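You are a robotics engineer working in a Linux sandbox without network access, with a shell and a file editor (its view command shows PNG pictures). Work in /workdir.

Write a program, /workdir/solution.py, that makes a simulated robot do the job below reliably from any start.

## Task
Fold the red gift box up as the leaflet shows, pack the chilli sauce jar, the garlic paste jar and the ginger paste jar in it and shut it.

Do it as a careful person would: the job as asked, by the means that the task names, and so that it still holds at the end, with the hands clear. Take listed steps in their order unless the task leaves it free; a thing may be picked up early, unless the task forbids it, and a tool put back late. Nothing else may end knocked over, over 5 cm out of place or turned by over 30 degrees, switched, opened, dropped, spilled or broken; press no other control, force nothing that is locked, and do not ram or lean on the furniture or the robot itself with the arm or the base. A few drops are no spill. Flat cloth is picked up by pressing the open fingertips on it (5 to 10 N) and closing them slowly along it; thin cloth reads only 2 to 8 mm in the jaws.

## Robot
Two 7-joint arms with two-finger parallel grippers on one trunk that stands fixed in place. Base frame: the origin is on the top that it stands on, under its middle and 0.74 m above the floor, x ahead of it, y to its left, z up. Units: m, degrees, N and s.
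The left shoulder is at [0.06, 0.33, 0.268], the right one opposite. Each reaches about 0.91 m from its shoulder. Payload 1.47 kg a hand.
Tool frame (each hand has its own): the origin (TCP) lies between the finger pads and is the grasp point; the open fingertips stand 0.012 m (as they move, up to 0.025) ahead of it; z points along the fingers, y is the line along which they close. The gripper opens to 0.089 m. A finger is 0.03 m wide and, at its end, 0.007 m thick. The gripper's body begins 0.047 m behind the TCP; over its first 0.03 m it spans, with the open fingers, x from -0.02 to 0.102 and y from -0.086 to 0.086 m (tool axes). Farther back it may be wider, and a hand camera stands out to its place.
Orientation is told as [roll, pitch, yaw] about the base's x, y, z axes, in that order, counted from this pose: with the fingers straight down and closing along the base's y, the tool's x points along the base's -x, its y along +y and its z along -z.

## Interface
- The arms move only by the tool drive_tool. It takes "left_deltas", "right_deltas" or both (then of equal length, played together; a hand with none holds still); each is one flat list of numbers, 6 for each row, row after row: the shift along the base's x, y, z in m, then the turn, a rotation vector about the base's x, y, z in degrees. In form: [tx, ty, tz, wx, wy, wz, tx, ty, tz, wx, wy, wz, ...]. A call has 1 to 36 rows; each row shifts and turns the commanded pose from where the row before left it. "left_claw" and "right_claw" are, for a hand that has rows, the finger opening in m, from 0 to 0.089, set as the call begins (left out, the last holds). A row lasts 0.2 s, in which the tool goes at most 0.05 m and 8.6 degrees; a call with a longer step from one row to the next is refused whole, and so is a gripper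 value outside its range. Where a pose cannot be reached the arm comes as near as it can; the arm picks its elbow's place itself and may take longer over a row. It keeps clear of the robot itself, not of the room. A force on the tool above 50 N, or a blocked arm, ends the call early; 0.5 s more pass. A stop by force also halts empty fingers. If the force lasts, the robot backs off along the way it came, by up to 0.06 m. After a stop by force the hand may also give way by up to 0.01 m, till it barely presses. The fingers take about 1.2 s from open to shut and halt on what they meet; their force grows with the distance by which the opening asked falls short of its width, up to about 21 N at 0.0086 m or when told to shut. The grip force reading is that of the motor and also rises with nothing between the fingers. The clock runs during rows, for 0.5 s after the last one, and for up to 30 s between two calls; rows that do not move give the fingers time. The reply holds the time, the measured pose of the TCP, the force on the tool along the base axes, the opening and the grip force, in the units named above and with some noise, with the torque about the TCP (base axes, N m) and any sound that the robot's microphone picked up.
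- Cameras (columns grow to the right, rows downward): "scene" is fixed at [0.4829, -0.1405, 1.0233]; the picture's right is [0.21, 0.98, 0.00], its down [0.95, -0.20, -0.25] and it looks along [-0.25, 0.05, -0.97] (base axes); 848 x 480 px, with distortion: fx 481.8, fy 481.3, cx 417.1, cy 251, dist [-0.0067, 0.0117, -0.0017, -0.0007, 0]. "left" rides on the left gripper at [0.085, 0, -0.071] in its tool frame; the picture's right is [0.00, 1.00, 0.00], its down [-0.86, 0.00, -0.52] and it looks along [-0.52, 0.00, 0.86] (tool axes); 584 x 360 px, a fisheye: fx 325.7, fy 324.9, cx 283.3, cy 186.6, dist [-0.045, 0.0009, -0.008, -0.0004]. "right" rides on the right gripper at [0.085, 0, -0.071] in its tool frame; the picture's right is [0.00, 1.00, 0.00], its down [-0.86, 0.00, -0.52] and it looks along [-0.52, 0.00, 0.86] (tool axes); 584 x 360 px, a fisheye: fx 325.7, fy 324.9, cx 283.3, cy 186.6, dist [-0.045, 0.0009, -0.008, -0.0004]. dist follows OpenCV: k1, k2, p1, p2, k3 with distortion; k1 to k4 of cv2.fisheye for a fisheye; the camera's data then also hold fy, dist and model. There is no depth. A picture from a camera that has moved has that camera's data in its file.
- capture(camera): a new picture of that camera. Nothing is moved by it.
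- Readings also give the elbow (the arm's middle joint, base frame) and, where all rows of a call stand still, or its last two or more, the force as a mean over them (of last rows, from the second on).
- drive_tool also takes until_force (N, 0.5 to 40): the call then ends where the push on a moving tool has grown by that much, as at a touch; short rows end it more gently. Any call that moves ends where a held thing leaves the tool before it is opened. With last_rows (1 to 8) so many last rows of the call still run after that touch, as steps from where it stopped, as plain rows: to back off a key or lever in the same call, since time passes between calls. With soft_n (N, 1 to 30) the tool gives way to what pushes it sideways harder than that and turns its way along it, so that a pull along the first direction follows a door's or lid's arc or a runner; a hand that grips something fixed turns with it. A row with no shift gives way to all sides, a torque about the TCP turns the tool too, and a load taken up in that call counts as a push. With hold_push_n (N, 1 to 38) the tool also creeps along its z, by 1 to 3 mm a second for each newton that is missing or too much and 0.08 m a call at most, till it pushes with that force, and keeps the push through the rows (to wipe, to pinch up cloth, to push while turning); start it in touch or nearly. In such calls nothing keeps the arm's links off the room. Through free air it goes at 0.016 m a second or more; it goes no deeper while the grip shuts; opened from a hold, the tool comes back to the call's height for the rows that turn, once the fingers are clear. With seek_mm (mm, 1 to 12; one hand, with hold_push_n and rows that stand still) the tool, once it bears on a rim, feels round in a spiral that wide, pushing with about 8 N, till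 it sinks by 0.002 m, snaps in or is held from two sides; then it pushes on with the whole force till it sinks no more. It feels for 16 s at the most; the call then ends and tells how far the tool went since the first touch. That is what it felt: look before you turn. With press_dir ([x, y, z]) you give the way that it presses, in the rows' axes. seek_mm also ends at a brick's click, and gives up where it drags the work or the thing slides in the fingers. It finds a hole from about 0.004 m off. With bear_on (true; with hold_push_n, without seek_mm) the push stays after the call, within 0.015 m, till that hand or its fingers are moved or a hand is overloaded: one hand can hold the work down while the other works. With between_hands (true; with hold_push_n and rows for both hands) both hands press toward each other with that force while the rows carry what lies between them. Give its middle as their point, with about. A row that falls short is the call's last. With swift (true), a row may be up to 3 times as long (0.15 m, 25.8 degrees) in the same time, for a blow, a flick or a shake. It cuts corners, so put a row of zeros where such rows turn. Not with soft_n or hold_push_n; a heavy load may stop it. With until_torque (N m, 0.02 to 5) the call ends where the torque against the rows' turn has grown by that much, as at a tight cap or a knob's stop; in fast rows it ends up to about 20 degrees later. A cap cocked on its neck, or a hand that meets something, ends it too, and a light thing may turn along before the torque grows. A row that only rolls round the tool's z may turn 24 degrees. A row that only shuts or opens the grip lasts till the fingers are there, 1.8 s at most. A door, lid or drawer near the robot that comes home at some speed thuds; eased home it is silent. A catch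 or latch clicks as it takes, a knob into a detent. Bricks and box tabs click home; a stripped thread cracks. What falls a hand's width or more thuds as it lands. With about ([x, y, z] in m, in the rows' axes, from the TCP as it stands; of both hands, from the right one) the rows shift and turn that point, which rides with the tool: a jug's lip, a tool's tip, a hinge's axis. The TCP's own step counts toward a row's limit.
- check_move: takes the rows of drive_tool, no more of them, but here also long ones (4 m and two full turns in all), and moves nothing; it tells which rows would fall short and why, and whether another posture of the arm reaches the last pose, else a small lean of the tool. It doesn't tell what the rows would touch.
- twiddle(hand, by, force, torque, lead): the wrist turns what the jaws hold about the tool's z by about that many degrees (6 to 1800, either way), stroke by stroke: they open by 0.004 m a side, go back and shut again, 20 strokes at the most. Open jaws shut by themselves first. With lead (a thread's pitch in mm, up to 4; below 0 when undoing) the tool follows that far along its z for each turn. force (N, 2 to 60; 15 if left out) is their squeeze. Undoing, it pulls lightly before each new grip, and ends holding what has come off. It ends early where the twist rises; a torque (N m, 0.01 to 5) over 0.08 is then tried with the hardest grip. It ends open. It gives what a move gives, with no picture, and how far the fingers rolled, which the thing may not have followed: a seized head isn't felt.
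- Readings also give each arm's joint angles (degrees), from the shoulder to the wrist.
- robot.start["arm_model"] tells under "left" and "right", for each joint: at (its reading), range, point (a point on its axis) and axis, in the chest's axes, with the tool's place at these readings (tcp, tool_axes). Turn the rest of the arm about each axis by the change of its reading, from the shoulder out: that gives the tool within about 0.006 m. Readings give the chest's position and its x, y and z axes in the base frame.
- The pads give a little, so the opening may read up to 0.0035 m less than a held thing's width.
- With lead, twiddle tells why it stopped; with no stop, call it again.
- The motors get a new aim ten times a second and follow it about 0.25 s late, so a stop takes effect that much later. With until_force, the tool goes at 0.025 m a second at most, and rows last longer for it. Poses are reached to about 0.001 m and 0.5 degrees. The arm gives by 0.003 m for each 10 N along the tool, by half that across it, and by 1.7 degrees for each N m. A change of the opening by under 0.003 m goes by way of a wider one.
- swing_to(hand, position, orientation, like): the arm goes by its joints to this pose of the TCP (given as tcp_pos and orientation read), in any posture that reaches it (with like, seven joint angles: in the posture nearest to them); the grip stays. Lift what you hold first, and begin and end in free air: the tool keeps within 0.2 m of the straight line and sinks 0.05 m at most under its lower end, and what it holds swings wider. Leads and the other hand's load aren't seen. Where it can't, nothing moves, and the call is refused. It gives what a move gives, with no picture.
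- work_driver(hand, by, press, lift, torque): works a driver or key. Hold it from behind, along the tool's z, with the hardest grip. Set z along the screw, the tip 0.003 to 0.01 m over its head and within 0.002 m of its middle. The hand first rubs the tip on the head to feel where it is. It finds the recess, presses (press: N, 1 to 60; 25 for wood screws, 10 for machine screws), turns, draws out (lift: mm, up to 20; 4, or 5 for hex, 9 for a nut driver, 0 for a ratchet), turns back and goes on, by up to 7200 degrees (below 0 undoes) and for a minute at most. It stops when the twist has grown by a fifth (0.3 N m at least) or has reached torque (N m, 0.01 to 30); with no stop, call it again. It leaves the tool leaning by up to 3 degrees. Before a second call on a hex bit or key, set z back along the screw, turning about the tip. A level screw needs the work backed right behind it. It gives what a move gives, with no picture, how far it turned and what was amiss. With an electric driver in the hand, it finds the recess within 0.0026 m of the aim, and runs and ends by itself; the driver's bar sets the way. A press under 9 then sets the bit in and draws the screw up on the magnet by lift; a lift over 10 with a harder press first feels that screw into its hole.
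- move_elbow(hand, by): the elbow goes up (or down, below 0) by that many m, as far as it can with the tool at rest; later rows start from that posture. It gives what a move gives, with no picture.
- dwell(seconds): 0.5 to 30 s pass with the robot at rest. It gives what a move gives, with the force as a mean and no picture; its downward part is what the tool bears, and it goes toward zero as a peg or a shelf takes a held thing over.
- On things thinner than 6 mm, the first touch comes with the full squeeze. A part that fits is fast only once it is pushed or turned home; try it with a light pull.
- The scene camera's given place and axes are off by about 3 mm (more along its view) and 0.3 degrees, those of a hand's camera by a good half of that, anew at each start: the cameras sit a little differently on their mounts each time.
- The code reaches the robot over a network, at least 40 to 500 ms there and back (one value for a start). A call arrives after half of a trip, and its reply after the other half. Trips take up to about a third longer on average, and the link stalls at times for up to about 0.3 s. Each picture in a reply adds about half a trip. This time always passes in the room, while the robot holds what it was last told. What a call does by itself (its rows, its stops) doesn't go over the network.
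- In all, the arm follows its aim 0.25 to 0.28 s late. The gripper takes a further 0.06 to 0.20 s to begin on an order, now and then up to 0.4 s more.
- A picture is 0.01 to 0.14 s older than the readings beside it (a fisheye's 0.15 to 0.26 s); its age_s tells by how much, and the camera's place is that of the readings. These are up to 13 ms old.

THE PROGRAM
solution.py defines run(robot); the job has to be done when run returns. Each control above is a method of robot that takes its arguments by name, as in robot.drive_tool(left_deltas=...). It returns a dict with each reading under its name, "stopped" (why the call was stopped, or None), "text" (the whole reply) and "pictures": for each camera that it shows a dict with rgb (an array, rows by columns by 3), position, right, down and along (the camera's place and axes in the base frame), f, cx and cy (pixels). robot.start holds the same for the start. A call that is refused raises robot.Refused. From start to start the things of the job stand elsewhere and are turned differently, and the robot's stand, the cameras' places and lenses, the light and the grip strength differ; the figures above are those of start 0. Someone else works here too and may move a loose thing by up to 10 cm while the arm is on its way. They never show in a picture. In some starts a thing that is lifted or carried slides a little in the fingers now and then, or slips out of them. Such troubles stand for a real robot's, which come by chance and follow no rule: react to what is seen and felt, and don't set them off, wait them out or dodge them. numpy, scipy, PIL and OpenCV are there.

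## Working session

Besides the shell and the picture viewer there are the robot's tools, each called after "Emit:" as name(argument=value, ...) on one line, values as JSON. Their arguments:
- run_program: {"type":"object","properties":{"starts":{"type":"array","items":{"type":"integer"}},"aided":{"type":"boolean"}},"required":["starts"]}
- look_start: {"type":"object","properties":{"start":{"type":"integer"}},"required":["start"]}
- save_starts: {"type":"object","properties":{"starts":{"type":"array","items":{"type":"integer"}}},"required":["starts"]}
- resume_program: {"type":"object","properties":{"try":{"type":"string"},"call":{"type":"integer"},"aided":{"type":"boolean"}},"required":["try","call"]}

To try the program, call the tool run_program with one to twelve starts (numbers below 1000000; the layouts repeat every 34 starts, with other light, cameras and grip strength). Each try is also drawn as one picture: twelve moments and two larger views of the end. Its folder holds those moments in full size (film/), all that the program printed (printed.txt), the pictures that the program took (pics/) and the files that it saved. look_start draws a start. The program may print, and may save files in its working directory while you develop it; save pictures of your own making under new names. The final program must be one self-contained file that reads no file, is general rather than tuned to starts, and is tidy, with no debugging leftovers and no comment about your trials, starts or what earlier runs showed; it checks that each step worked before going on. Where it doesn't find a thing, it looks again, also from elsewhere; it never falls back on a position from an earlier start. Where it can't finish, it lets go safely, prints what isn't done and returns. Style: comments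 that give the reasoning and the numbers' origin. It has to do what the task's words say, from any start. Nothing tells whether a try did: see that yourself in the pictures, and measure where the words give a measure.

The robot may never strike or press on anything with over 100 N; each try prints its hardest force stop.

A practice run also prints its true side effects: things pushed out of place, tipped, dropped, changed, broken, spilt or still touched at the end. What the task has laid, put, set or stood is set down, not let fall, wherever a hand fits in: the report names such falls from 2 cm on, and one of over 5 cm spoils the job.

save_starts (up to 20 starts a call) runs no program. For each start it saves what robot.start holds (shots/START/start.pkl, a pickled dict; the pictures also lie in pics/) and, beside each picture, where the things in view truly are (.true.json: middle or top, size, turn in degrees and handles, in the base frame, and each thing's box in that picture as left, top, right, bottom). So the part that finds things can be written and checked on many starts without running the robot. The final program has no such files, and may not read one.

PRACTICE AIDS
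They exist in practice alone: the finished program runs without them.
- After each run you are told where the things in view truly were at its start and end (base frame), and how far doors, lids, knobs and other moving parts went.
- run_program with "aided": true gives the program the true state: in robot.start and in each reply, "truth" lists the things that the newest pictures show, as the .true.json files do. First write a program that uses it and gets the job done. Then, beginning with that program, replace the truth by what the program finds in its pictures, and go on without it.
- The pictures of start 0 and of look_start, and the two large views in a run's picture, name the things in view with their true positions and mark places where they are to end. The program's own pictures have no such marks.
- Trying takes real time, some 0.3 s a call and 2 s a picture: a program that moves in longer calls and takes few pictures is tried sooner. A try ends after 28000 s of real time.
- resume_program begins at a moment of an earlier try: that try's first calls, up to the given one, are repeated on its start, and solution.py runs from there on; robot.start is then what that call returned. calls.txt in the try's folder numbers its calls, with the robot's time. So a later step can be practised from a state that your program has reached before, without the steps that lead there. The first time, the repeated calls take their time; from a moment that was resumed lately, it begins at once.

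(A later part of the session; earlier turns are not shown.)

View /workdir/w/v.png

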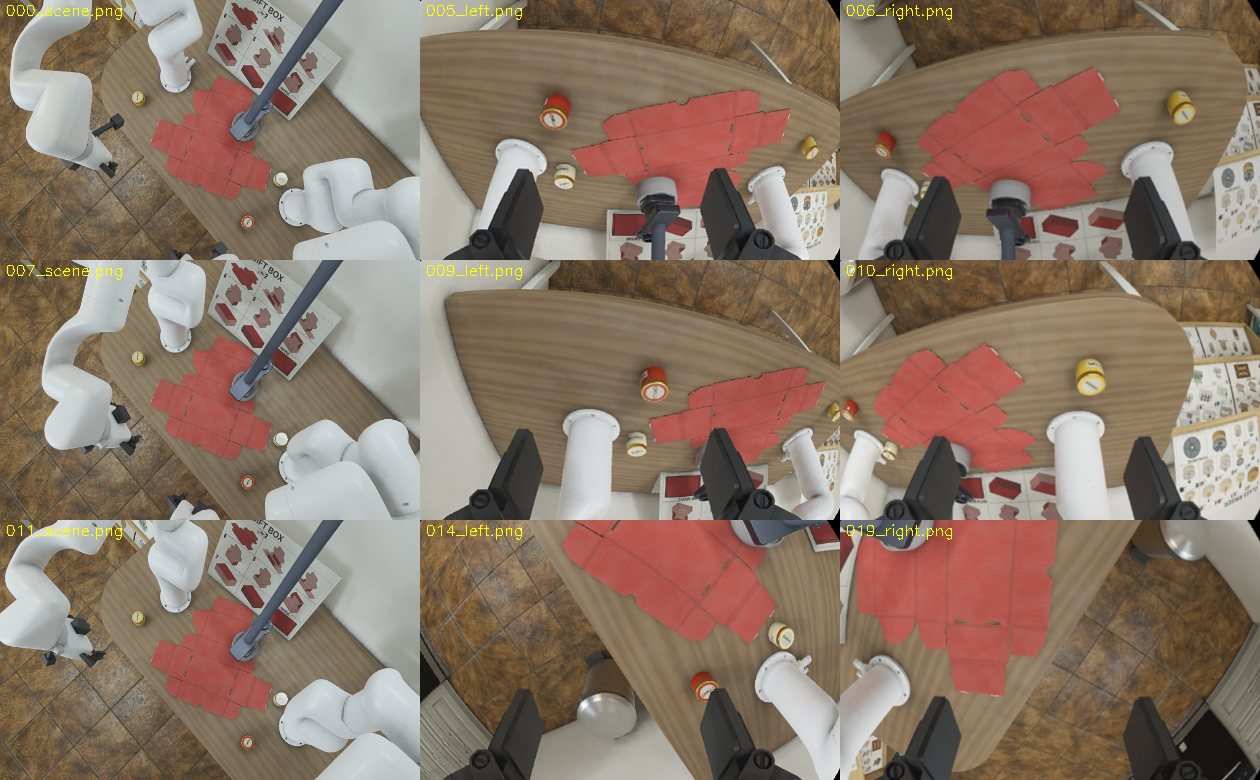

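```bash
cd /workdir; wc -l src/*.py; ls runs | tail -15
```

```text
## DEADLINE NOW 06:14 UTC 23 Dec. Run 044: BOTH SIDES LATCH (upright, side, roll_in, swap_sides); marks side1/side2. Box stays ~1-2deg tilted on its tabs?
LID PLAN: jars first (row u=-50,0,50 v=-10, jaws along v, vertical hand; awkward jars parked+regrasped at very start). Then holder pinches side (lean fwd), other hand overfolds wing to 130 (cam should draw wings in), swap, wing 2, grip flap from top + rotate to ~110; fork (open jaws on lid back + flap) rotates lid to 65; other hand presses shut.
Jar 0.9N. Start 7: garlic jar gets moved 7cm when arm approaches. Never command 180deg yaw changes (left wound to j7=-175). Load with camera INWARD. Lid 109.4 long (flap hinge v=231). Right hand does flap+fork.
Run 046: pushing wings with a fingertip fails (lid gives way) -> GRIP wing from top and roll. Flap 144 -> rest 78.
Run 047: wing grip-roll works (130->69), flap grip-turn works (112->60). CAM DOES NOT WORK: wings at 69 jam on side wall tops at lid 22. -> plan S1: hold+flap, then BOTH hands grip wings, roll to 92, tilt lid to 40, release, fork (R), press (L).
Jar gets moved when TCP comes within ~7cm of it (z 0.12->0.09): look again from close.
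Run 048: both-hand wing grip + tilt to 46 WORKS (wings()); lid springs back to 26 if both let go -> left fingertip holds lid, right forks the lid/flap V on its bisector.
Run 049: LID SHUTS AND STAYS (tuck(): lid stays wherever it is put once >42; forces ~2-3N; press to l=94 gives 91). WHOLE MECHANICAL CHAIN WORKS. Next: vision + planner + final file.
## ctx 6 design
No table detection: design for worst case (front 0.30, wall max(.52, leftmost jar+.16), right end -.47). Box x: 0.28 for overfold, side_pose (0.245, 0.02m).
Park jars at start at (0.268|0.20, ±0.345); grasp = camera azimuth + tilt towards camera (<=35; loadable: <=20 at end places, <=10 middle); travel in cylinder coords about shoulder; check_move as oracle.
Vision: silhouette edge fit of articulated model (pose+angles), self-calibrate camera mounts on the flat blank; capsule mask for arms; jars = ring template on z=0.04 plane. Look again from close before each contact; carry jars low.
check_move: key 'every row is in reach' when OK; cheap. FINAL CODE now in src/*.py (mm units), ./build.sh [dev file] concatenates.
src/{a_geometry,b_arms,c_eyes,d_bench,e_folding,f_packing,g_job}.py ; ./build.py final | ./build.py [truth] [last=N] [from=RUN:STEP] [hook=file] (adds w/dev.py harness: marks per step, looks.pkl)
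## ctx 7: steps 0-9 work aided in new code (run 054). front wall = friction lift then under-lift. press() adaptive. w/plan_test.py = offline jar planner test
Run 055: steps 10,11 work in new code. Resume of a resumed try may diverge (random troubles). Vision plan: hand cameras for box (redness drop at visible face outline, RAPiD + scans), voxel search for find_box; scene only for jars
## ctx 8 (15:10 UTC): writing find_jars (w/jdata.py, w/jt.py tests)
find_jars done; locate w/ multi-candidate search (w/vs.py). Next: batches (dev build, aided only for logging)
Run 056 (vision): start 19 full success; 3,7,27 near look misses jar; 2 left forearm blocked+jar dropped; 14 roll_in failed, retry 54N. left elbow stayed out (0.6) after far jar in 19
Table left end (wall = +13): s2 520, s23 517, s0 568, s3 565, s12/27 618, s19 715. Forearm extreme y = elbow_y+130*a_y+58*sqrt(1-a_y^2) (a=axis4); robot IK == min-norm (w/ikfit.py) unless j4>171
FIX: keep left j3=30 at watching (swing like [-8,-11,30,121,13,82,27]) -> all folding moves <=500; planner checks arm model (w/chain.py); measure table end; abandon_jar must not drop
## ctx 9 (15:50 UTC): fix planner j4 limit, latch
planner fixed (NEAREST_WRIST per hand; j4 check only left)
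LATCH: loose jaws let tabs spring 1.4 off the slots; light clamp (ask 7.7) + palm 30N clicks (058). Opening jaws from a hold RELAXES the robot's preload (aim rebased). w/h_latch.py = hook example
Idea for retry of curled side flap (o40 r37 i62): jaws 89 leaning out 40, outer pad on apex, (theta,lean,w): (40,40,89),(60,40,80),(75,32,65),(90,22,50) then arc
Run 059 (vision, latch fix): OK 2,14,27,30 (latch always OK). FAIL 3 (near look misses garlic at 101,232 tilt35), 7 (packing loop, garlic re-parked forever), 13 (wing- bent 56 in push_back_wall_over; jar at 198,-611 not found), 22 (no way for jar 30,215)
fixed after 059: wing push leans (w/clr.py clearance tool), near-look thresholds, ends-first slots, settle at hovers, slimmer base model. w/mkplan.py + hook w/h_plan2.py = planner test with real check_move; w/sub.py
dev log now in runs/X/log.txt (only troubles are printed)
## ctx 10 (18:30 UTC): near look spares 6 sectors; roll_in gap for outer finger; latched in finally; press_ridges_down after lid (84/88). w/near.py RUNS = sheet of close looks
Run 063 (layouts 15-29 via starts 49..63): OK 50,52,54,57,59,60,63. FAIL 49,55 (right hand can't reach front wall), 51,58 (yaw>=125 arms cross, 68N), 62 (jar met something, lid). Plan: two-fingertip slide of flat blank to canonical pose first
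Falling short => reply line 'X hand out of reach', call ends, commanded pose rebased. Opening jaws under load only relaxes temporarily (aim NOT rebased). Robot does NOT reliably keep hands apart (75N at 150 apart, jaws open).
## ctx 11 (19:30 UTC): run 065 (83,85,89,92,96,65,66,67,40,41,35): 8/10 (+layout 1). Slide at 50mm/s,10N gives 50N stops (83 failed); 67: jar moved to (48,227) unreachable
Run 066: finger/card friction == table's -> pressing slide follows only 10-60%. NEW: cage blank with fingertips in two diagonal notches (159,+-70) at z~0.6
   244 src/a_geometry.py
   203 src/b_arms.py
   399 src/c_eyes.py
   125 src/d_bench.py
   585 src/e_folding.py
   289 src/f_packing.py
   159 src/g_job.py
  2004 total
074_start108
075_start121
076_start121
077_start112
077_start113
077_start114
077_start115
077_start117
077_start118
077_start119
077_start120
077_start122
077_start123
077_start124
077_start155
```

```bash
cd /workdir; cat src/a_geometry.py src/c_eyes.py
```

```text
"""Fold the red gift box up, pack the three jars in it and shut it.

The blank is a roll-end mailer. Folded card springs back to about 0.575 of the angle that it was
taken to, so whatever has to stay up by itself is first folded well past its place. The steps
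follow the leaflet: front and back wall, ears, side walls rolled in till their tabs click; then
the jars; then tuck flap, wings and lid. After each step both hands stand back, and a model of the
card is fitted to the pictures to see where the box is and whether the step took.

Lengths are in mm, angles in degrees and forces in N; metres appear only in calls to the robot.
"""
import re
from typing import NamedTuple

import cv2
import numpy as np
from scipy.spatial.transform import Rotation

UP = np.array([0.0, 0.0, 1.0])
SIGN = {"left": 1, "right": -1}
SHOULDER = {"left": np.array([60.0, 330.0]), "right": np.array([60.0, -330.0])}

# Places on the shut fingers, in tool axes: they end 24.3 ahead of the TCP, 29 wide and 13 thick.
TIP = np.array([0.0, 0.0, 24.3])
FAR_EDGE = np.array([-14.5, 0.0, 24.3])  # the edge away from the hand's camera
NEAR_EDGE = np.array([14.5, 0.0, 24.3])
TCP = np.zeros(3)


class Trouble(Exception):
    """A step did not go as planned; the hands get clear and it is tried again."""


class Unfinished(Exception):
    """The job cannot go on."""


# ------------------------------------------------------------------------------------------------
# Geometry
# ------------------------------------------------------------------------------------------------

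def sin(angle):
    return np.sin(np.radians(angle))


def cos(angle):
    return np.cos(np.radians(angle))


def tan(angle):
    return np.tan(np.radians(angle))


def wrap(angle):
    return (angle + 180) % 360 - 180


def vec(*parts):
    return np.array(parts, float)


def length(vectors):
    return np.linalg.norm(vectors, axis=-1)


def dot(a, b):
    return (a * b).sum(axis=-1)


def unit(vectors):
    return vectors / np.maximum(length(vectors), 1e-9)[..., None]


def heading(angle):
    return vec(cos(angle), sin(angle), 0)


def rotation(rotvec):
    return Rotation.from_rotvec(rotvec, degrees=True).as_matrix()


def between(first, last, count):
    """Even steps from first (left out) to last."""
    return np.linspace(first, last, count + 1)[1:]


def tool_axes(top, camera):
    """Axes of a hand whose wrist lies towards `top` and whose camera lies towards `camera`."""
    z = -unit(top)
    x = unit(camera - z * (camera @ z))
    return np.column_stack([x, np.cross(z, x), z])


class Pose(NamedTuple):
    place: np.ndarray
    axes: np.ndarray

    def shifted(self, by):
        return Pose(self.place + by, self.axes)

    def drawn_back(self, by):
        return self.shifted(-by * self.axes[:, 2])

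    def turned(self, rotvec, about):
        turn = rotation(rotvec)
        return Pose(about + turn @ (self.place - about), turn @ self.axes)

    def step_to(self, other):
        """Shift and rotation vector that lead to the other pose."""
        turn = Rotation.from_matrix(other.axes @ self.axes.T).as_rotvec(degrees=True)
        return np.r_[other.place - self.place, turn]


# ------------------------------------------------------------------------------------------------
# The box
# ------------------------------------------------------------------------------------------------
# Box axes: u along the long side, v towards the lid, z up, from the middle of the floor's underside.
# All sizes are measured on the flat blank. The card is 3 thick and hinges at mid-thickness.

HALF_CARD = 1.5
WALL_HINGE, WALL = 56.5, 65.0  # front and back wall: v of the hinge, height
SIDE_HINGE, EAR_HINGE, WING_HINGE = 98.3, 95.0, 87.5  # u of the hinges
SIDE_END = 233.5  # u of the flat side flap's end
LID = 109.4  # from the lid's hinge to the tuck flap's


class Panel(NamedTuple):
    parent: str
    hinge: tuple  # a point (u, v) of the crease
    axis: tuple  # a positive turn about it folds the panel up and in
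    outline: list


def blank_panels():
    """The blank's panels, parents first. Names ending in - and + lie towards -u and +u."""
    def mirrored(half):
        return half + [(-u, v) for u, v in reversed(half)]

    def strip(u0, v0, u1, v1):
        return [(u0, -v0), (u1, -v1), (u1, v1), (u0, v0)]

    panels = {
        "floor": Panel("", (0, 0), (0, 0), mirrored([(98.3, -56.5), (98.3, 56.5)])),
        "front": Panel("floor", (0, -56.5), (-1, 0), mirrored([(95, -121.5), (95, -56.5)])),
        "back": Panel("floor", (0, 56.5), (1, 0), mirrored([(95, 56.5), (95, 121.5)])),
        "lid": Panel("back", (0, 121.5), (1, 0), mirrored([(87.5, 121.5), (87.5, 231)])),
        "flap": Panel("lid", (0, 231), (1, 0), mirrored([(81, 231), (81, 270), (76, 282), (64, 289.5)])),
    }
    ear = [(95, 60), (147.3, 60), (147.3, 103), (122, 117), (95, 119.4)]
    wing = [(87.5, 124), (95, 124), (119, 139.5), (142.5, 169), (142.5, 205), (87.5, 225.5)]
    for sign, end in ((-1, "-"), (1, "+")):
        for name, parent, hinge, outline in (
                ("front ear", "front", 95, [(u, -v) for u, v in ear]),
                ("back ear", "back", 95, ear),
                ("wing", "lid", 87.5, wing),
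                ("outer", "floor", 98.3, strip(98.3, 57.5, 163.4, 57.5)),
                ("ridge", "outer" + end, 163.4, strip(163.4, 55, 170, 55)),
                ("inner", "ridge" + end, 170, strip(170, 54, 233.5, 51))):
            panels[name + end] = Panel(parent, (sign * hinge, 0), (0, -sign),
                                       [(sign * u, v) for u, v in outline])
    return panels


PANELS = blank_panels()


def panel_places(folds):
    """For each panel the turn and shift that take it from the flat blank to its folded place."""
    places = {"": (np.eye(3), np.zeros(3))}
    for name, panel in PANELS.items():
        fold = rotation(vec(*panel.axis, 0) * folds[name])
        hinge = vec(*panel.hinge, HALF_CARD)
        turn, shift = places[panel.parent]
        places[name] = (turn @ fold, shift + turn @ (hinge - fold @ hinge))
    return places


class Box:
    """Where the box is and how far each crease is folded.

    Every step is written once, for a `worker` hand at -u and a `helper` hand at +u. With
    side = -1 the u axis is mirrored and the hands change parts.
    """

    def __init__(self, centre, yaw, folds=()):
        self.centre, self.yaw, self.side = vec(centre[0], centre[1], 0), yaw, 1
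        self.folds = dict.fromkeys(PANELS, 0.0) | dict(folds)

    def face(self, side):
        """Choose the side to work on; returns (worker, helper)."""
        self.side = side
        return ("right", "left") if side > 0 else ("left", "right")

    def near(self, name):
        """The name of such a panel on the worker's side."""
        return name + ("-" if self.side > 0 else "+")

    @property
    def axes(self):
        return rotation(UP * self.yaw) * [self.side, 1, 1]

    def way(self, direction):
        return self.axes @ np.asarray(direction, float)

    def point(self, place):
        return self.centre + self.way(place)

    def lean(self, to_u, to_v, camera=-90):
        """Fingers down, the wrist leaning by these angles; camera towards 0 = +u, -90 = the front."""
        return tool_axes(self.way([tan(to_u), tan(to_v), 1]), self.way(heading(camera)))

    def put(self, place, axes, part=TIP):
        """The pose that brings this part of the hand to this place of the box."""
        return Pose(self.point(place) - axes @ part, axes)

    def place_of(self, pose, part=TIP):
        return self.axes.T @ (pose.place + pose.axes @ part - self.centre)

    def is_at(self, centre, yaw):
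        return length(self.centre[:2] - centre) < 22 and abs(wrap(self.yaw - yaw)) < 8

    def stages_to(self, centre, yaw, count):
        """The box at even stages of a slide from here to there, both ends included."""
        return [Box(self.centre[:2] + t * (centre - self.centre[:2]), self.yaw + t * wrap(yaw - self.yaw), self.folds)
                for t in np.linspace(0, 1, count)]


def on_wall(end, angle, u, reach, gap=0.0):
    """A place `gap` outside the back (end = 1) or front (-1) wall's plane, `reach` from its hinge."""
    out = gap + HALF_CARD
    return vec(u, end * (WALL_HINGE + reach * cos(angle) + out * sin(angle)),
               HALF_CARD + reach * sin(angle) - out * cos(angle))


def on_lid(tilt, u, reach, inside=0.0, back_wall=88.0):
    """A place `inside` the lid's mid-plane; the lid's tilt counts forward from upright."""
    return vec(u, WALL_HINGE + WALL * cos(back_wall) - reach * sin(tilt) - inside * cos(tilt),
               HALF_CARD + WALL * sin(back_wall) + reach * cos(tilt) - inside * sin(tilt))


def finger_depth(axes, normal):
    """How far the shut fingertips' nearest corner stands out from their middle along a normal."""
    return np.abs(axes.T @ normal) @ [14.5, 6.5, 0]


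# ------------------------------------------------------------------------------------------------
# Seeing
# ------------------------------------------------------------------------------------------------

JAR_RADIUS, JAR_HEIGHT = 23.0, 40.0
# Redness is log(red / green), which shade hardly changes: card 0.6 to 0.9, table and cut edges 0.1 to 0.3.
RED = 0.47
LID_FRAME = [(-76, 130.6), (76, 130.6), (76, 219.4), (-76, 219.4)]  # a gold line on the lid's outside
# How far a camera may sit off its given place and axes, as the robot's description tells.
MOUNT_ERROR = {"left": [1.8] * 3 + [0.18] * 3, "right": [1.8] * 3 + [0.18] * 3, "scene": [3] * 3 + [0.3] * 3}
FOLD_RANGE = {"front": (0, 110), "back": (0, 110), "lid": (-10, 100), "flap": (-10, 110),
              "front ear": (-35, 125), "back ear": (-35, 125), "wing": (-10, 100)}


def edge_points(outline, spacing):
    """Points round a convex outline, and the outward normal at each."""
    corners = np.array(outline, float)
    points, normals = [], []
    for a, b in zip(corners, np.roll(corners, -1, axis=0)):
        normal = unit(vec(b[1] - a[1], a[0] - b[0]))
        count = max(1, int(length(b - a) / spacing))
        points += [a + (b - a) * (k + 0.5) / count for k in range(count)]
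        normals += [normal * np.sign(normal @ (a - corners.mean(axis=0)))] * count
    return np.array(points), np.array(normals)


class Blank:
    """Sample points of the flat blank, each with the number of its panel."""

    def __init__(self):
        self.names = list(PANELS)
        self.sides = [edge_points(panel.outline, np.inf) for panel in PANELS.values()]
        rims = [edge_points(panel.outline, 8) for panel in PANELS.values()]
        rim, outward = (np.vstack(part) for part in zip(*rims))
        panel = np.concatenate([[k] * len(points) for k, (points, _) in enumerate(rims)])
        frame, off_frame = edge_points(LID_FRAME, 8)
        # Red may end at the rim of the top (face 1), at that of the underside, and at either side of the frame.
        self.edge = np.vstack([rim, rim, frame - off_frame / 2, frame + off_frame / 2])
        self.outward = np.vstack([outward, outward, off_frame, -off_frame])
        self.edge_panel = np.r_[panel, panel, [self.names.index("lid")] * 2 * len(frame)]
        self.edge_face = np.where(np.arange(len(self.edge)) < len(rim), 1.0, -1.0)
        self.is_print = np.arange(len(self.edge)) >= 2 * len(rim)
        self.is_cut = self.panel_at(self.edge + self.outward) < 0  # and not a crease
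        grid = np.mgrid[-231:232:21, -110:290:20].reshape(2, -1).T.astype(float)
        self.faces = grid[self.panel_at(grid) >= 0]
        self.face_panel = self.panel_at(self.faces)
        # carries[j, k]: panel k turns with the crease of panel j
        self.carries = np.eye(len(PANELS), dtype=bool)
        for k, panel in enumerate(PANELS.values()):
            if panel.parent:
                self.carries[:, k] |= self.carries[:, self.names.index(panel.parent)]

    def covers(self, k, points):
        middles, normals = self.sides[k]
        return (points @ normals.T <= (middles * normals).sum(axis=1)).all(axis=1)

    def panel_at(self, points):
        return np.max([np.where(self.covers(k, points), k, -1) for k in range(len(self.names))], axis=0)


BLANK = Blank()


class Card:
    """The blank as it is placed and folded, in the base frame."""

    def __init__(self, centre, yaw, folds):
        turn, places = rotation(UP * yaw), panel_places(folds)
        self.turns = np.array([turn @ places[name][0] for name in PANELS])
        self.shifts = np.array([centre + turn @ places[name][1] for name in PANELS])

    def way(self, panels, flat, z=0.0):
        return np.einsum("nij,nj->ni", self.turns[panels], np.c_[flat, np.broadcast_to(z, len(flat))])

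    def place(self, panels, flat, z=HALF_CARD):
        return self.way(panels, flat, z) + self.shifts[panels]

    def first_hit(self, eye, points):
        """Where each line of sight first meets card, as a share of the way to its point; or inf."""
        nearest = np.full(len(points), np.inf)
        for k, (turn, shift) in enumerate(zip(self.turns, self.shifts)):
            start, rays = (eye - shift) @ turn, (points - eye) @ turn
            share = (HALF_CARD - start[2]) / np.where(rays[:, 2] == 0, 1e-9, rays[:, 2])
            hit = (share > 0) & BLANK.covers(k, start[:2] + share[:, None] * rays[:, :2])
            nearest = np.where(hit, np.minimum(nearest, share), nearest)
        return nearest

    def edges(self, view):
        """The places at which this camera should see red end: at the box's outline, and on both
        sides of a brown cut edge or a gold line. Gives their panels, points and one pixel's step off the red."""
        panels, face = BLANK.edge_panel, BLANK.edge_face
        points = self.place(panels, BLANK.edge, HALF_CARD * (1 + face))
        outward, normal = self.way(panels, BLANK.outward), self.turns[panels, :, 2] * face[:, None]
        rays = points - view.place
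        across = unit(np.cross(np.cross(outward, normal), rays))
        pixel = length(rays) / view.picture["f"]
        cut_width = -2 * HALF_CARD * dot(normal, across) / pixel
        shows_cut = BLANK.is_cut & (dot(outward, rays) < 0) & (abs(cut_width) > 1.3)
        steps = across * (pixel * np.sign(np.where(shows_cut, cut_width, dot(outward, across))))[:, None]
        keep = np.flatnonzero((shows_cut | (dot(normal, rays) < 0)) & (view.read(view.usable, points) > 0.99))
        at, inside, outside = np.split(self.first_hit(view.place, np.vstack(
            [points[keep] + k * steps[keep] for k in (0, -3, 4)])), 3)
        ends = (shows_cut | BLANK.is_print)[keep] | np.isinf(outside)
        keep = keep[(at > 1 - 3 / length(rays[keep])) & np.isfinite(inside) & ends]
        return panels[keep], points[keep], steps[keep]


class View:
    """One picture and its camera."""

    def __init__(self, camera, picture, mount, hidden_by=()):
        self.camera, self.picture, self.mount = camera, picture, mount
        self.colours = np.log(cv2.GaussianBlur(picture["rgb"].astype(np.float32), (0, 0), 0.6) + 6)
< truncated lines 358-393 >
...ints.shape[:-1] + image.shape[2:])

    def find_edges(self, points, steps, reach):
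        """How many pixels off each point red ends, within `reach`, and how sharply: 0 to 1."""
        offsets = np.arange(-reach - 2, reach + 2.1, 0.5)
        lines = points[:, None] + offsets[:, None] * steps[:, None]
        # Three lines side by side even out the dashes of the corrugation.
        along = np.cross(steps, unit(points - self.place))[:, None]
        profile = np.mean([self.read(self.redness, lines + k * along) for k in (-2, 0, 2)], axis=0)
        usable = self.read(self.usable, lines) > 0.99
        drop = (profile[:, 2:-6] - profile[:, 6:-2]) * (profile[:, :-8] > RED) * usable[:, :-8] * usable[:, 8:]
        offsets = offsets[4:-4]
        best = np.argmax(np.minimum(drop, 0.25) + drop / 4 - 0.12 * (offsets / reach) ** 2, axis=1)
        near = np.maximum(drop, 0) ** 2 * (abs(offsets - offsets[best, None]) < 1.6) + 1e-12
        return near @ offsets / near.sum(axis=1), np.clip((drop[np.arange(len(drop)), best] - 0.05) / 0.12, 0, 1)


def finger_corners(pose, width):
    """The corners of the fingers and their links, which hide the middle of the hand's own picture."""
    def block(*ranges):
        return pose.place + np.array(np.meshgrid(*ranges)).reshape(3, -1).T @ pose.axes.T

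    links = np.interp(width, [0, 89], [50, 86])
    return [corners for s in (1, -1) for corners in (
        block((-15, 15), (s * width / 2, s * (width / 2 + 12)), (-25, 24)),
        np.vstack([block((-15, 15), (s * width / 2, s * (width / 2 + 20)), (-15,)),
                   block((-15, 15), (0, s * links), (-50,))]))]


class Eyes:
    def __init__(self, robot, arms):
        self.robot, self.arms = robot, arms
        self.mounts = {camera: np.zeros(6) for camera in MOUNT_ERROR}  # shift and turn, in its own axes

    def look(self, cameras=("left", "right", "scene")):
        return [View(camera, self.robot.capture(camera=camera)["pictures"][camera], self.mounts[camera],
                     finger_corners(self.arms.pose(camera), self.arms.width(camera)) if camera in SIGN else ())
                for camera in cameras]

    # --- the box ---------------------------------------------------------------------------------

    def fit(self, box, views, reaches, ignored=(), mounts=False):
        """Shift, turn and fold the model till its edges lie on those in the pictures (Gauss-Newton).
        Returns the number of edge points in view and the share of them that was found."""
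        loose = [name for name in PANELS if name.rstrip("+-") in FOLD_RANGE and abs(box.folds[name]) > 3
                 and not ("ear" in name and box.folds["outer" + name[-1]] > 45)]
        cameras = list(MOUNT_ERROR) if mounts else []
        spread = vec(40, 40, 15, *[6] * len(loose), *[e for camera in cameras for e in MOUNT_ERROR[camera]])
        gone = np.zeros(len(spread))
        unseen = BLANK.carries[[BLANK.names.index(name) for name in ignored]].any(axis=0)
        for reach in reaches:
            card = Card(box.centre, box.yaw, box.folds)
            matrix, pull, found = np.diag(spread ** -2), -gone / spread ** 2, []
            for view in views:
                panels, points, steps = card.edges(view)
                panels, points, steps = (a[~unseen[panels]] for a in (panels, points, steps))
                if not len(panels):
                    continue
                offsets, sharpness = view.find_edges(points, steps, reach)
                slopes = self.slopes(card, box, view, panels, points, steps, loose, cameras)
                # Neighbouring points err together, so each counts as if it were 2 pixels off.
                weights = sharpness / (1 + (offsets / (0.3 * reach)) ** 2) / 2 ** 2
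                matrix += slopes.T @ (slopes * weights[:, None])
                pull += slopes.T @ (offsets * weights)
                found += list((sharpness > 0.5) & (abs(offsets) < 2))
            change = np.linalg.solve(matrix, pull)
            gone += change
            box.centre, box.yaw = box.centre + vec(*change[:2], 0), box.yaw + change[2]
            for name, turn in zip(loose, change[3:]):
                box.folds[name] += turn
            for camera, part in zip(cameras, change[3 + len(loose):].reshape(-1, 6)):
                self.mounts[camera] += part
        return len(found), np.mean(found) if found else 0.0

    @staticmethod
    def slopes(card, box, view, panels, points, steps, loose, cameras):
        """How many pixels each edge point moves for one mm or degree of each unknown."""
        per_mm = steps / dot(steps, steps)[:, None]

        def turning(axis, about):
            return np.radians(dot(np.cross(axis, points - about), per_mm))

        columns = [per_mm[:, 0], per_mm[:, 1], turning(UP, box.centre)]
        for name in loose:
            k, panel = BLANK.names.index(name), PANELS[name]
            columns.append(turning(card.way([k], [panel.axis]), card.place([k], [panel.hinge]))
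                           * BLANK.carries[k, panels])
        for camera in cameras:
            own = -1.0 * (camera == view.camera)
            columns += [own * per_mm @ axis for axis in view.axes.T]
            columns += [own * turning(axis, view.place) for axis in view.axes.T]
        return np.column_stack(columns)

    @staticmethod
    def evidence(card, views):
        """Edges that are found speak for a model; missing ones, and card where nothing is red, against it."""
        total = 0.0
        for view in views:
            _, points, steps = card.edges(view)
            if len(points):
                total += (view.find_edges(points, steps, 2.5)[1] - 0.4).sum()
            faces = card.place(BLANK.face_panel, BLANK.faces)
            total -= ((view.read(view.redness, faces) < RED) * view.read(view.usable, faces)).sum()
        return total

    def refine(self, box, views, unsure):
        """Refine a place that is known to some 10 mm; unsure folds are tried over their whole range."""
        self.fit(box, views, (14, 14, 9, 6), ignored=unsure)
        for name in unsure:
            least, most = FOLD_RANGE[name.rstrip("+-")]
            # The lid's far end moves fast, so the creases that carry it are tried in finer steps.
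            angles = np.arange(least, most + 1, 2 if name in ("back", "lid") else 4)
            # Where the pictures do not tell, as for a flap inside the box, the expected angle wins.
            box.folds[name] = max(angles, key=lambda angle: self.evidence(
                Card(box.centre, box.yaw, {**box.folds, name: angle}), views) - abs(angle - box.folds[name]) / 15)
        return self.fit(box, views, (9, 6, 4, 3, 3))

    @staticmethod
    def search(box, views, reach, turn, spacing=6):
        """The likeliest places for the box within this reach and turn of its last one: those at which
        most of the model falls on red, and little of it beside."""
        faces = Card(np.zeros(3), 0, box.folds).place(BLANK.face_panel, BLANK.faces)
        levels = np.round(faces[:, 2] / 12).astype(int)
        margin = 330 // spacing  # no part of the blank is farther from its middle
        size = 2 * (reach // spacing)
        x, y = (np.mgrid[:size + 2 * margin, :size + 2 * margin] - margin - size / 2) * spacing + box.centre[:2, None, None]
        red = {}
        for level in set(levels):
            points = np.stack([x, y, np.full(x.shape, max(12 * level, 3))], axis=-1)
            red[level] = sum(np.where(view.read(view.redness, points) > RED, 1, -2)
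                             * view.read(view.usable, points) for view in views).astype(np.float32)
        found = []
        for yaw in box.yaw + np.arange(-turn, turn, 3):
            cells = np.round(faces @ rotation(UP * yaw)[:2].T / spacing).astype(int) + margin
            score = sum(red[level][i:i + size, j:j + size] for (i, j), level in zip(cells, levels))
            i, j = np.add(np.unravel_index(score.argmax(), score.shape), margin)
            found.append((score.max(), x[i, j], y[i, j], yaw))
        boxes = []
        for _, *centre, yaw in sorted(found, reverse=True):
            if all(abs(wrap(yaw - other.yaw)) > 7 for other in boxes):
                boxes.append(Box(centre, yaw, box.folds))
        return boxes[:5]

    def locate(self, box, views, unsure=(), reach=130, turn=45):
        """Bring the box up to date: look where it was, and round about if it fits badly there.
        Returns whether it was found; a true fit finds 0.7 to 0.95 of the model's edges."""
        close_views = [view for view in views if view.camera in SIGN]
        fits = []

        def fits_well(trial):
            count, share = self.refine(trial, close_views, unsure)
            if count > 40 and share > 0.55:
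                fits.append((self.evidence(Card(trial.centre, trial.yaw, trial.folds), close_views), trial))
            return count > 60 and share > 0.8

        if not fits_well(Box(box.centre, box.yaw, box.folds)):
            any(map(fits_well, self.search(box, views, reach, turn)))
        if fits:
            _, best = max(fits, key=lambda fit: fit[0])
            box.centre, box.yaw, box.folds = best.centre, best.yaw, best.folds
        return bool(fits)

    def calibrate(self, box, views):
        """Seen from several sides, the flat blank shows how each camera really sits on its mount."""
        self.fit(box, views, (8, 6, 4, 3, 3, 3), mounts=True)

    def has_moved(self, box, views):
        """Whether the pictures fit the box much better at a place over 7 mm from where it is thought to be."""
        there = Box(box.centre, box.yaw, box.folds)
        if not self.locate(there, views):
            return False
        views = [view for view in views if view.camera in SIGN]
        gain = (self.evidence(Card(there.centre, there.yaw, there.folds), views)
                - self.evidence(Card(box.centre, box.yaw, there.folds), views))
        return gain > 15 and length(there.centre - box.centre) + 2 * abs(there.yaw - box.yaw) > 7

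    @staticmethod
    def find_left_wall(views):
        """The y of the wall at the table's left end, 13 beyond where the wood's warm colour ends."""
        view = max((view for view in views if view.camera == "left"), key=lambda view: view.place[1])
        x, y = np.mgrid[120:280:4, 440:760:4]
        colours = view.read(view.colours, np.stack([x, y, 0 * x], axis=-1))
        warmth = np.median(colours[..., 0] - colours[..., 2], axis=0)
        pale = warmth < np.median(warmth[:15]) - 0.13
        # With less than 530 there would be no room for the arm itself.
        return max(530, 13 + min(y[0, pale], default=760))

    # --- the jars --------------------------------------------------------------------------------

    @staticmethod
    def lid_likeness(view, grid, spacing, spared=2):
        """Above 1 where a jar's lid is: a pale label, 15 in radius and with dark lettering, in a ring
        and a gold rim that are darker and warmer all round, but for `spared` of sixteen sectors."""
        def around(image, radius):
            return np.array([cv2.warpAffine(image, np.c_[np.eye(2), radius / spacing * heading(angle)[:2]],
                                            image.shape[::-1]) for angle in np.arange(0, 360, 22.5)])

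        colours = view.read(view.colours, grid)
        blue, warmth = colours[..., 2], colours[..., 0] - colours[..., 2]
        label = cv2.morphologyEx(blue, cv2.MORPH_CLOSE, np.ones((int(9 / spacing) | 1,) * 2))
        darker = around(label, 11) - np.min([around(blue, r) for r in (21, 23, 25)], axis=0)
        warmer = np.max([around(warmth, r) for r in (18, 21)], axis=0) - around(warmth, 11).mean(axis=0)
        lettering = cv2.GaussianBlur(label - blue, (0, 0), 5 / spacing)
        in_view = around(view.read(view.usable, grid), 17).min(axis=0) > 0.99
        return in_view * np.min([np.sort(darker, axis=0)[spared] / 0.35, np.sort(warmer, axis=0)[spared + 1] / 0.09,
                                 lettering / 0.02], axis=0)

    @staticmethod
    def lid_middle(view, rough):
        """The point near this one round which the label's rings are most even, and how uneven they are
        beyond what their own contrast makes of a slanting view."""
        middles = rough + np.mgrid[-7:7.1:0.7, -7:7.1:0.7, 0:1].reshape(3, -1).T
        rings = np.arange(12, 21)[:, None, None] * [heading(angle) for angle in range(0, 360, 15)]
        blue = view.read(view.colours, middles[:, None] + rings.reshape(-1, 3))[..., 2]
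        blue = blue.reshape(-1, *rings.shape[:2])
        unevenness = blue.std(axis=2).mean(axis=1)
        best = unevenness.argmin()
        return middles[best, :2], unevenness[best] - blue[best].mean(axis=1).std() / 2

    def find_jars(self, views, near=None):
        """The places (x, y) of up to three jars, the surest first; or, with `near`, the nearest first."""
        spacing = 2.0
        low, high = ((-150, -760), (480, 760)) if near is None else (near - 130, near + 130)
        x, y = np.mgrid[low[0]:high[0]:spacing, low[1]:high[1]:spacing]
        grid = np.stack([x, y, np.full(x.shape, JAR_HEIGHT)], axis=-1)
        # Where a jar is expected, less will do: a hand that leans far sees the lid almost edge-on,
        # and its far rim against the arm's white base.
        spared, least_likeness, least_steepness, most_unevenness = (2, 1, 0.42, 0.08) if near is None else (6, 0.7, 0.3, 0.3)
        sightings = []
        for view in views:
            likeness = self.lid_likeness(view, grid, spacing, spared)
            peaks = (likeness > least_likeness) & (likeness == cv2.dilate(likeness, np.ones((21, 21))))
            for rough, score in zip(grid[peaks], likeness[peaks]):
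                place, unevenness = self.lid_middle(view, rough)
                ray = view.place - rough
                steepness = ray[2] / length(ray)
                blur = length(ray) / view.picture["f"] / steepness  # mm of the lid in one pixel
                # The label on a jar's side is pale and lettered too, but not round.
                if steepness > least_steepness and unevenness < most_unevenness:
                    behind = place - ray[:2] * 0.7 * JAR_HEIGHT / ray[2]
                    sightings.append((min(score, 2) / blur, place, blur ** -4, behind))
        jars = []
        for _, place, _, behind in sorted(sightings, key=lambda sighting: -sighting[0]):
            # If the line of sight goes on into a surer jar, it may still be that jar's side.
            if all(length(place - other) > 2 * JAR_RADIUS - 4 and length(behind - other) > JAR_RADIUS + 4
                   for _, other in jars):
                scores, places, weights, _ = zip(*[s for s in sightings if length(s[1] - place) < 18])
                jars.append((sum(scores), np.average(places, axis=0, weights=weights)))
        jars.sort(key=lambda jar: -jar[0] if near is None else length(jar[1] - near))
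        return [place for _, place in jars[:3]]
```

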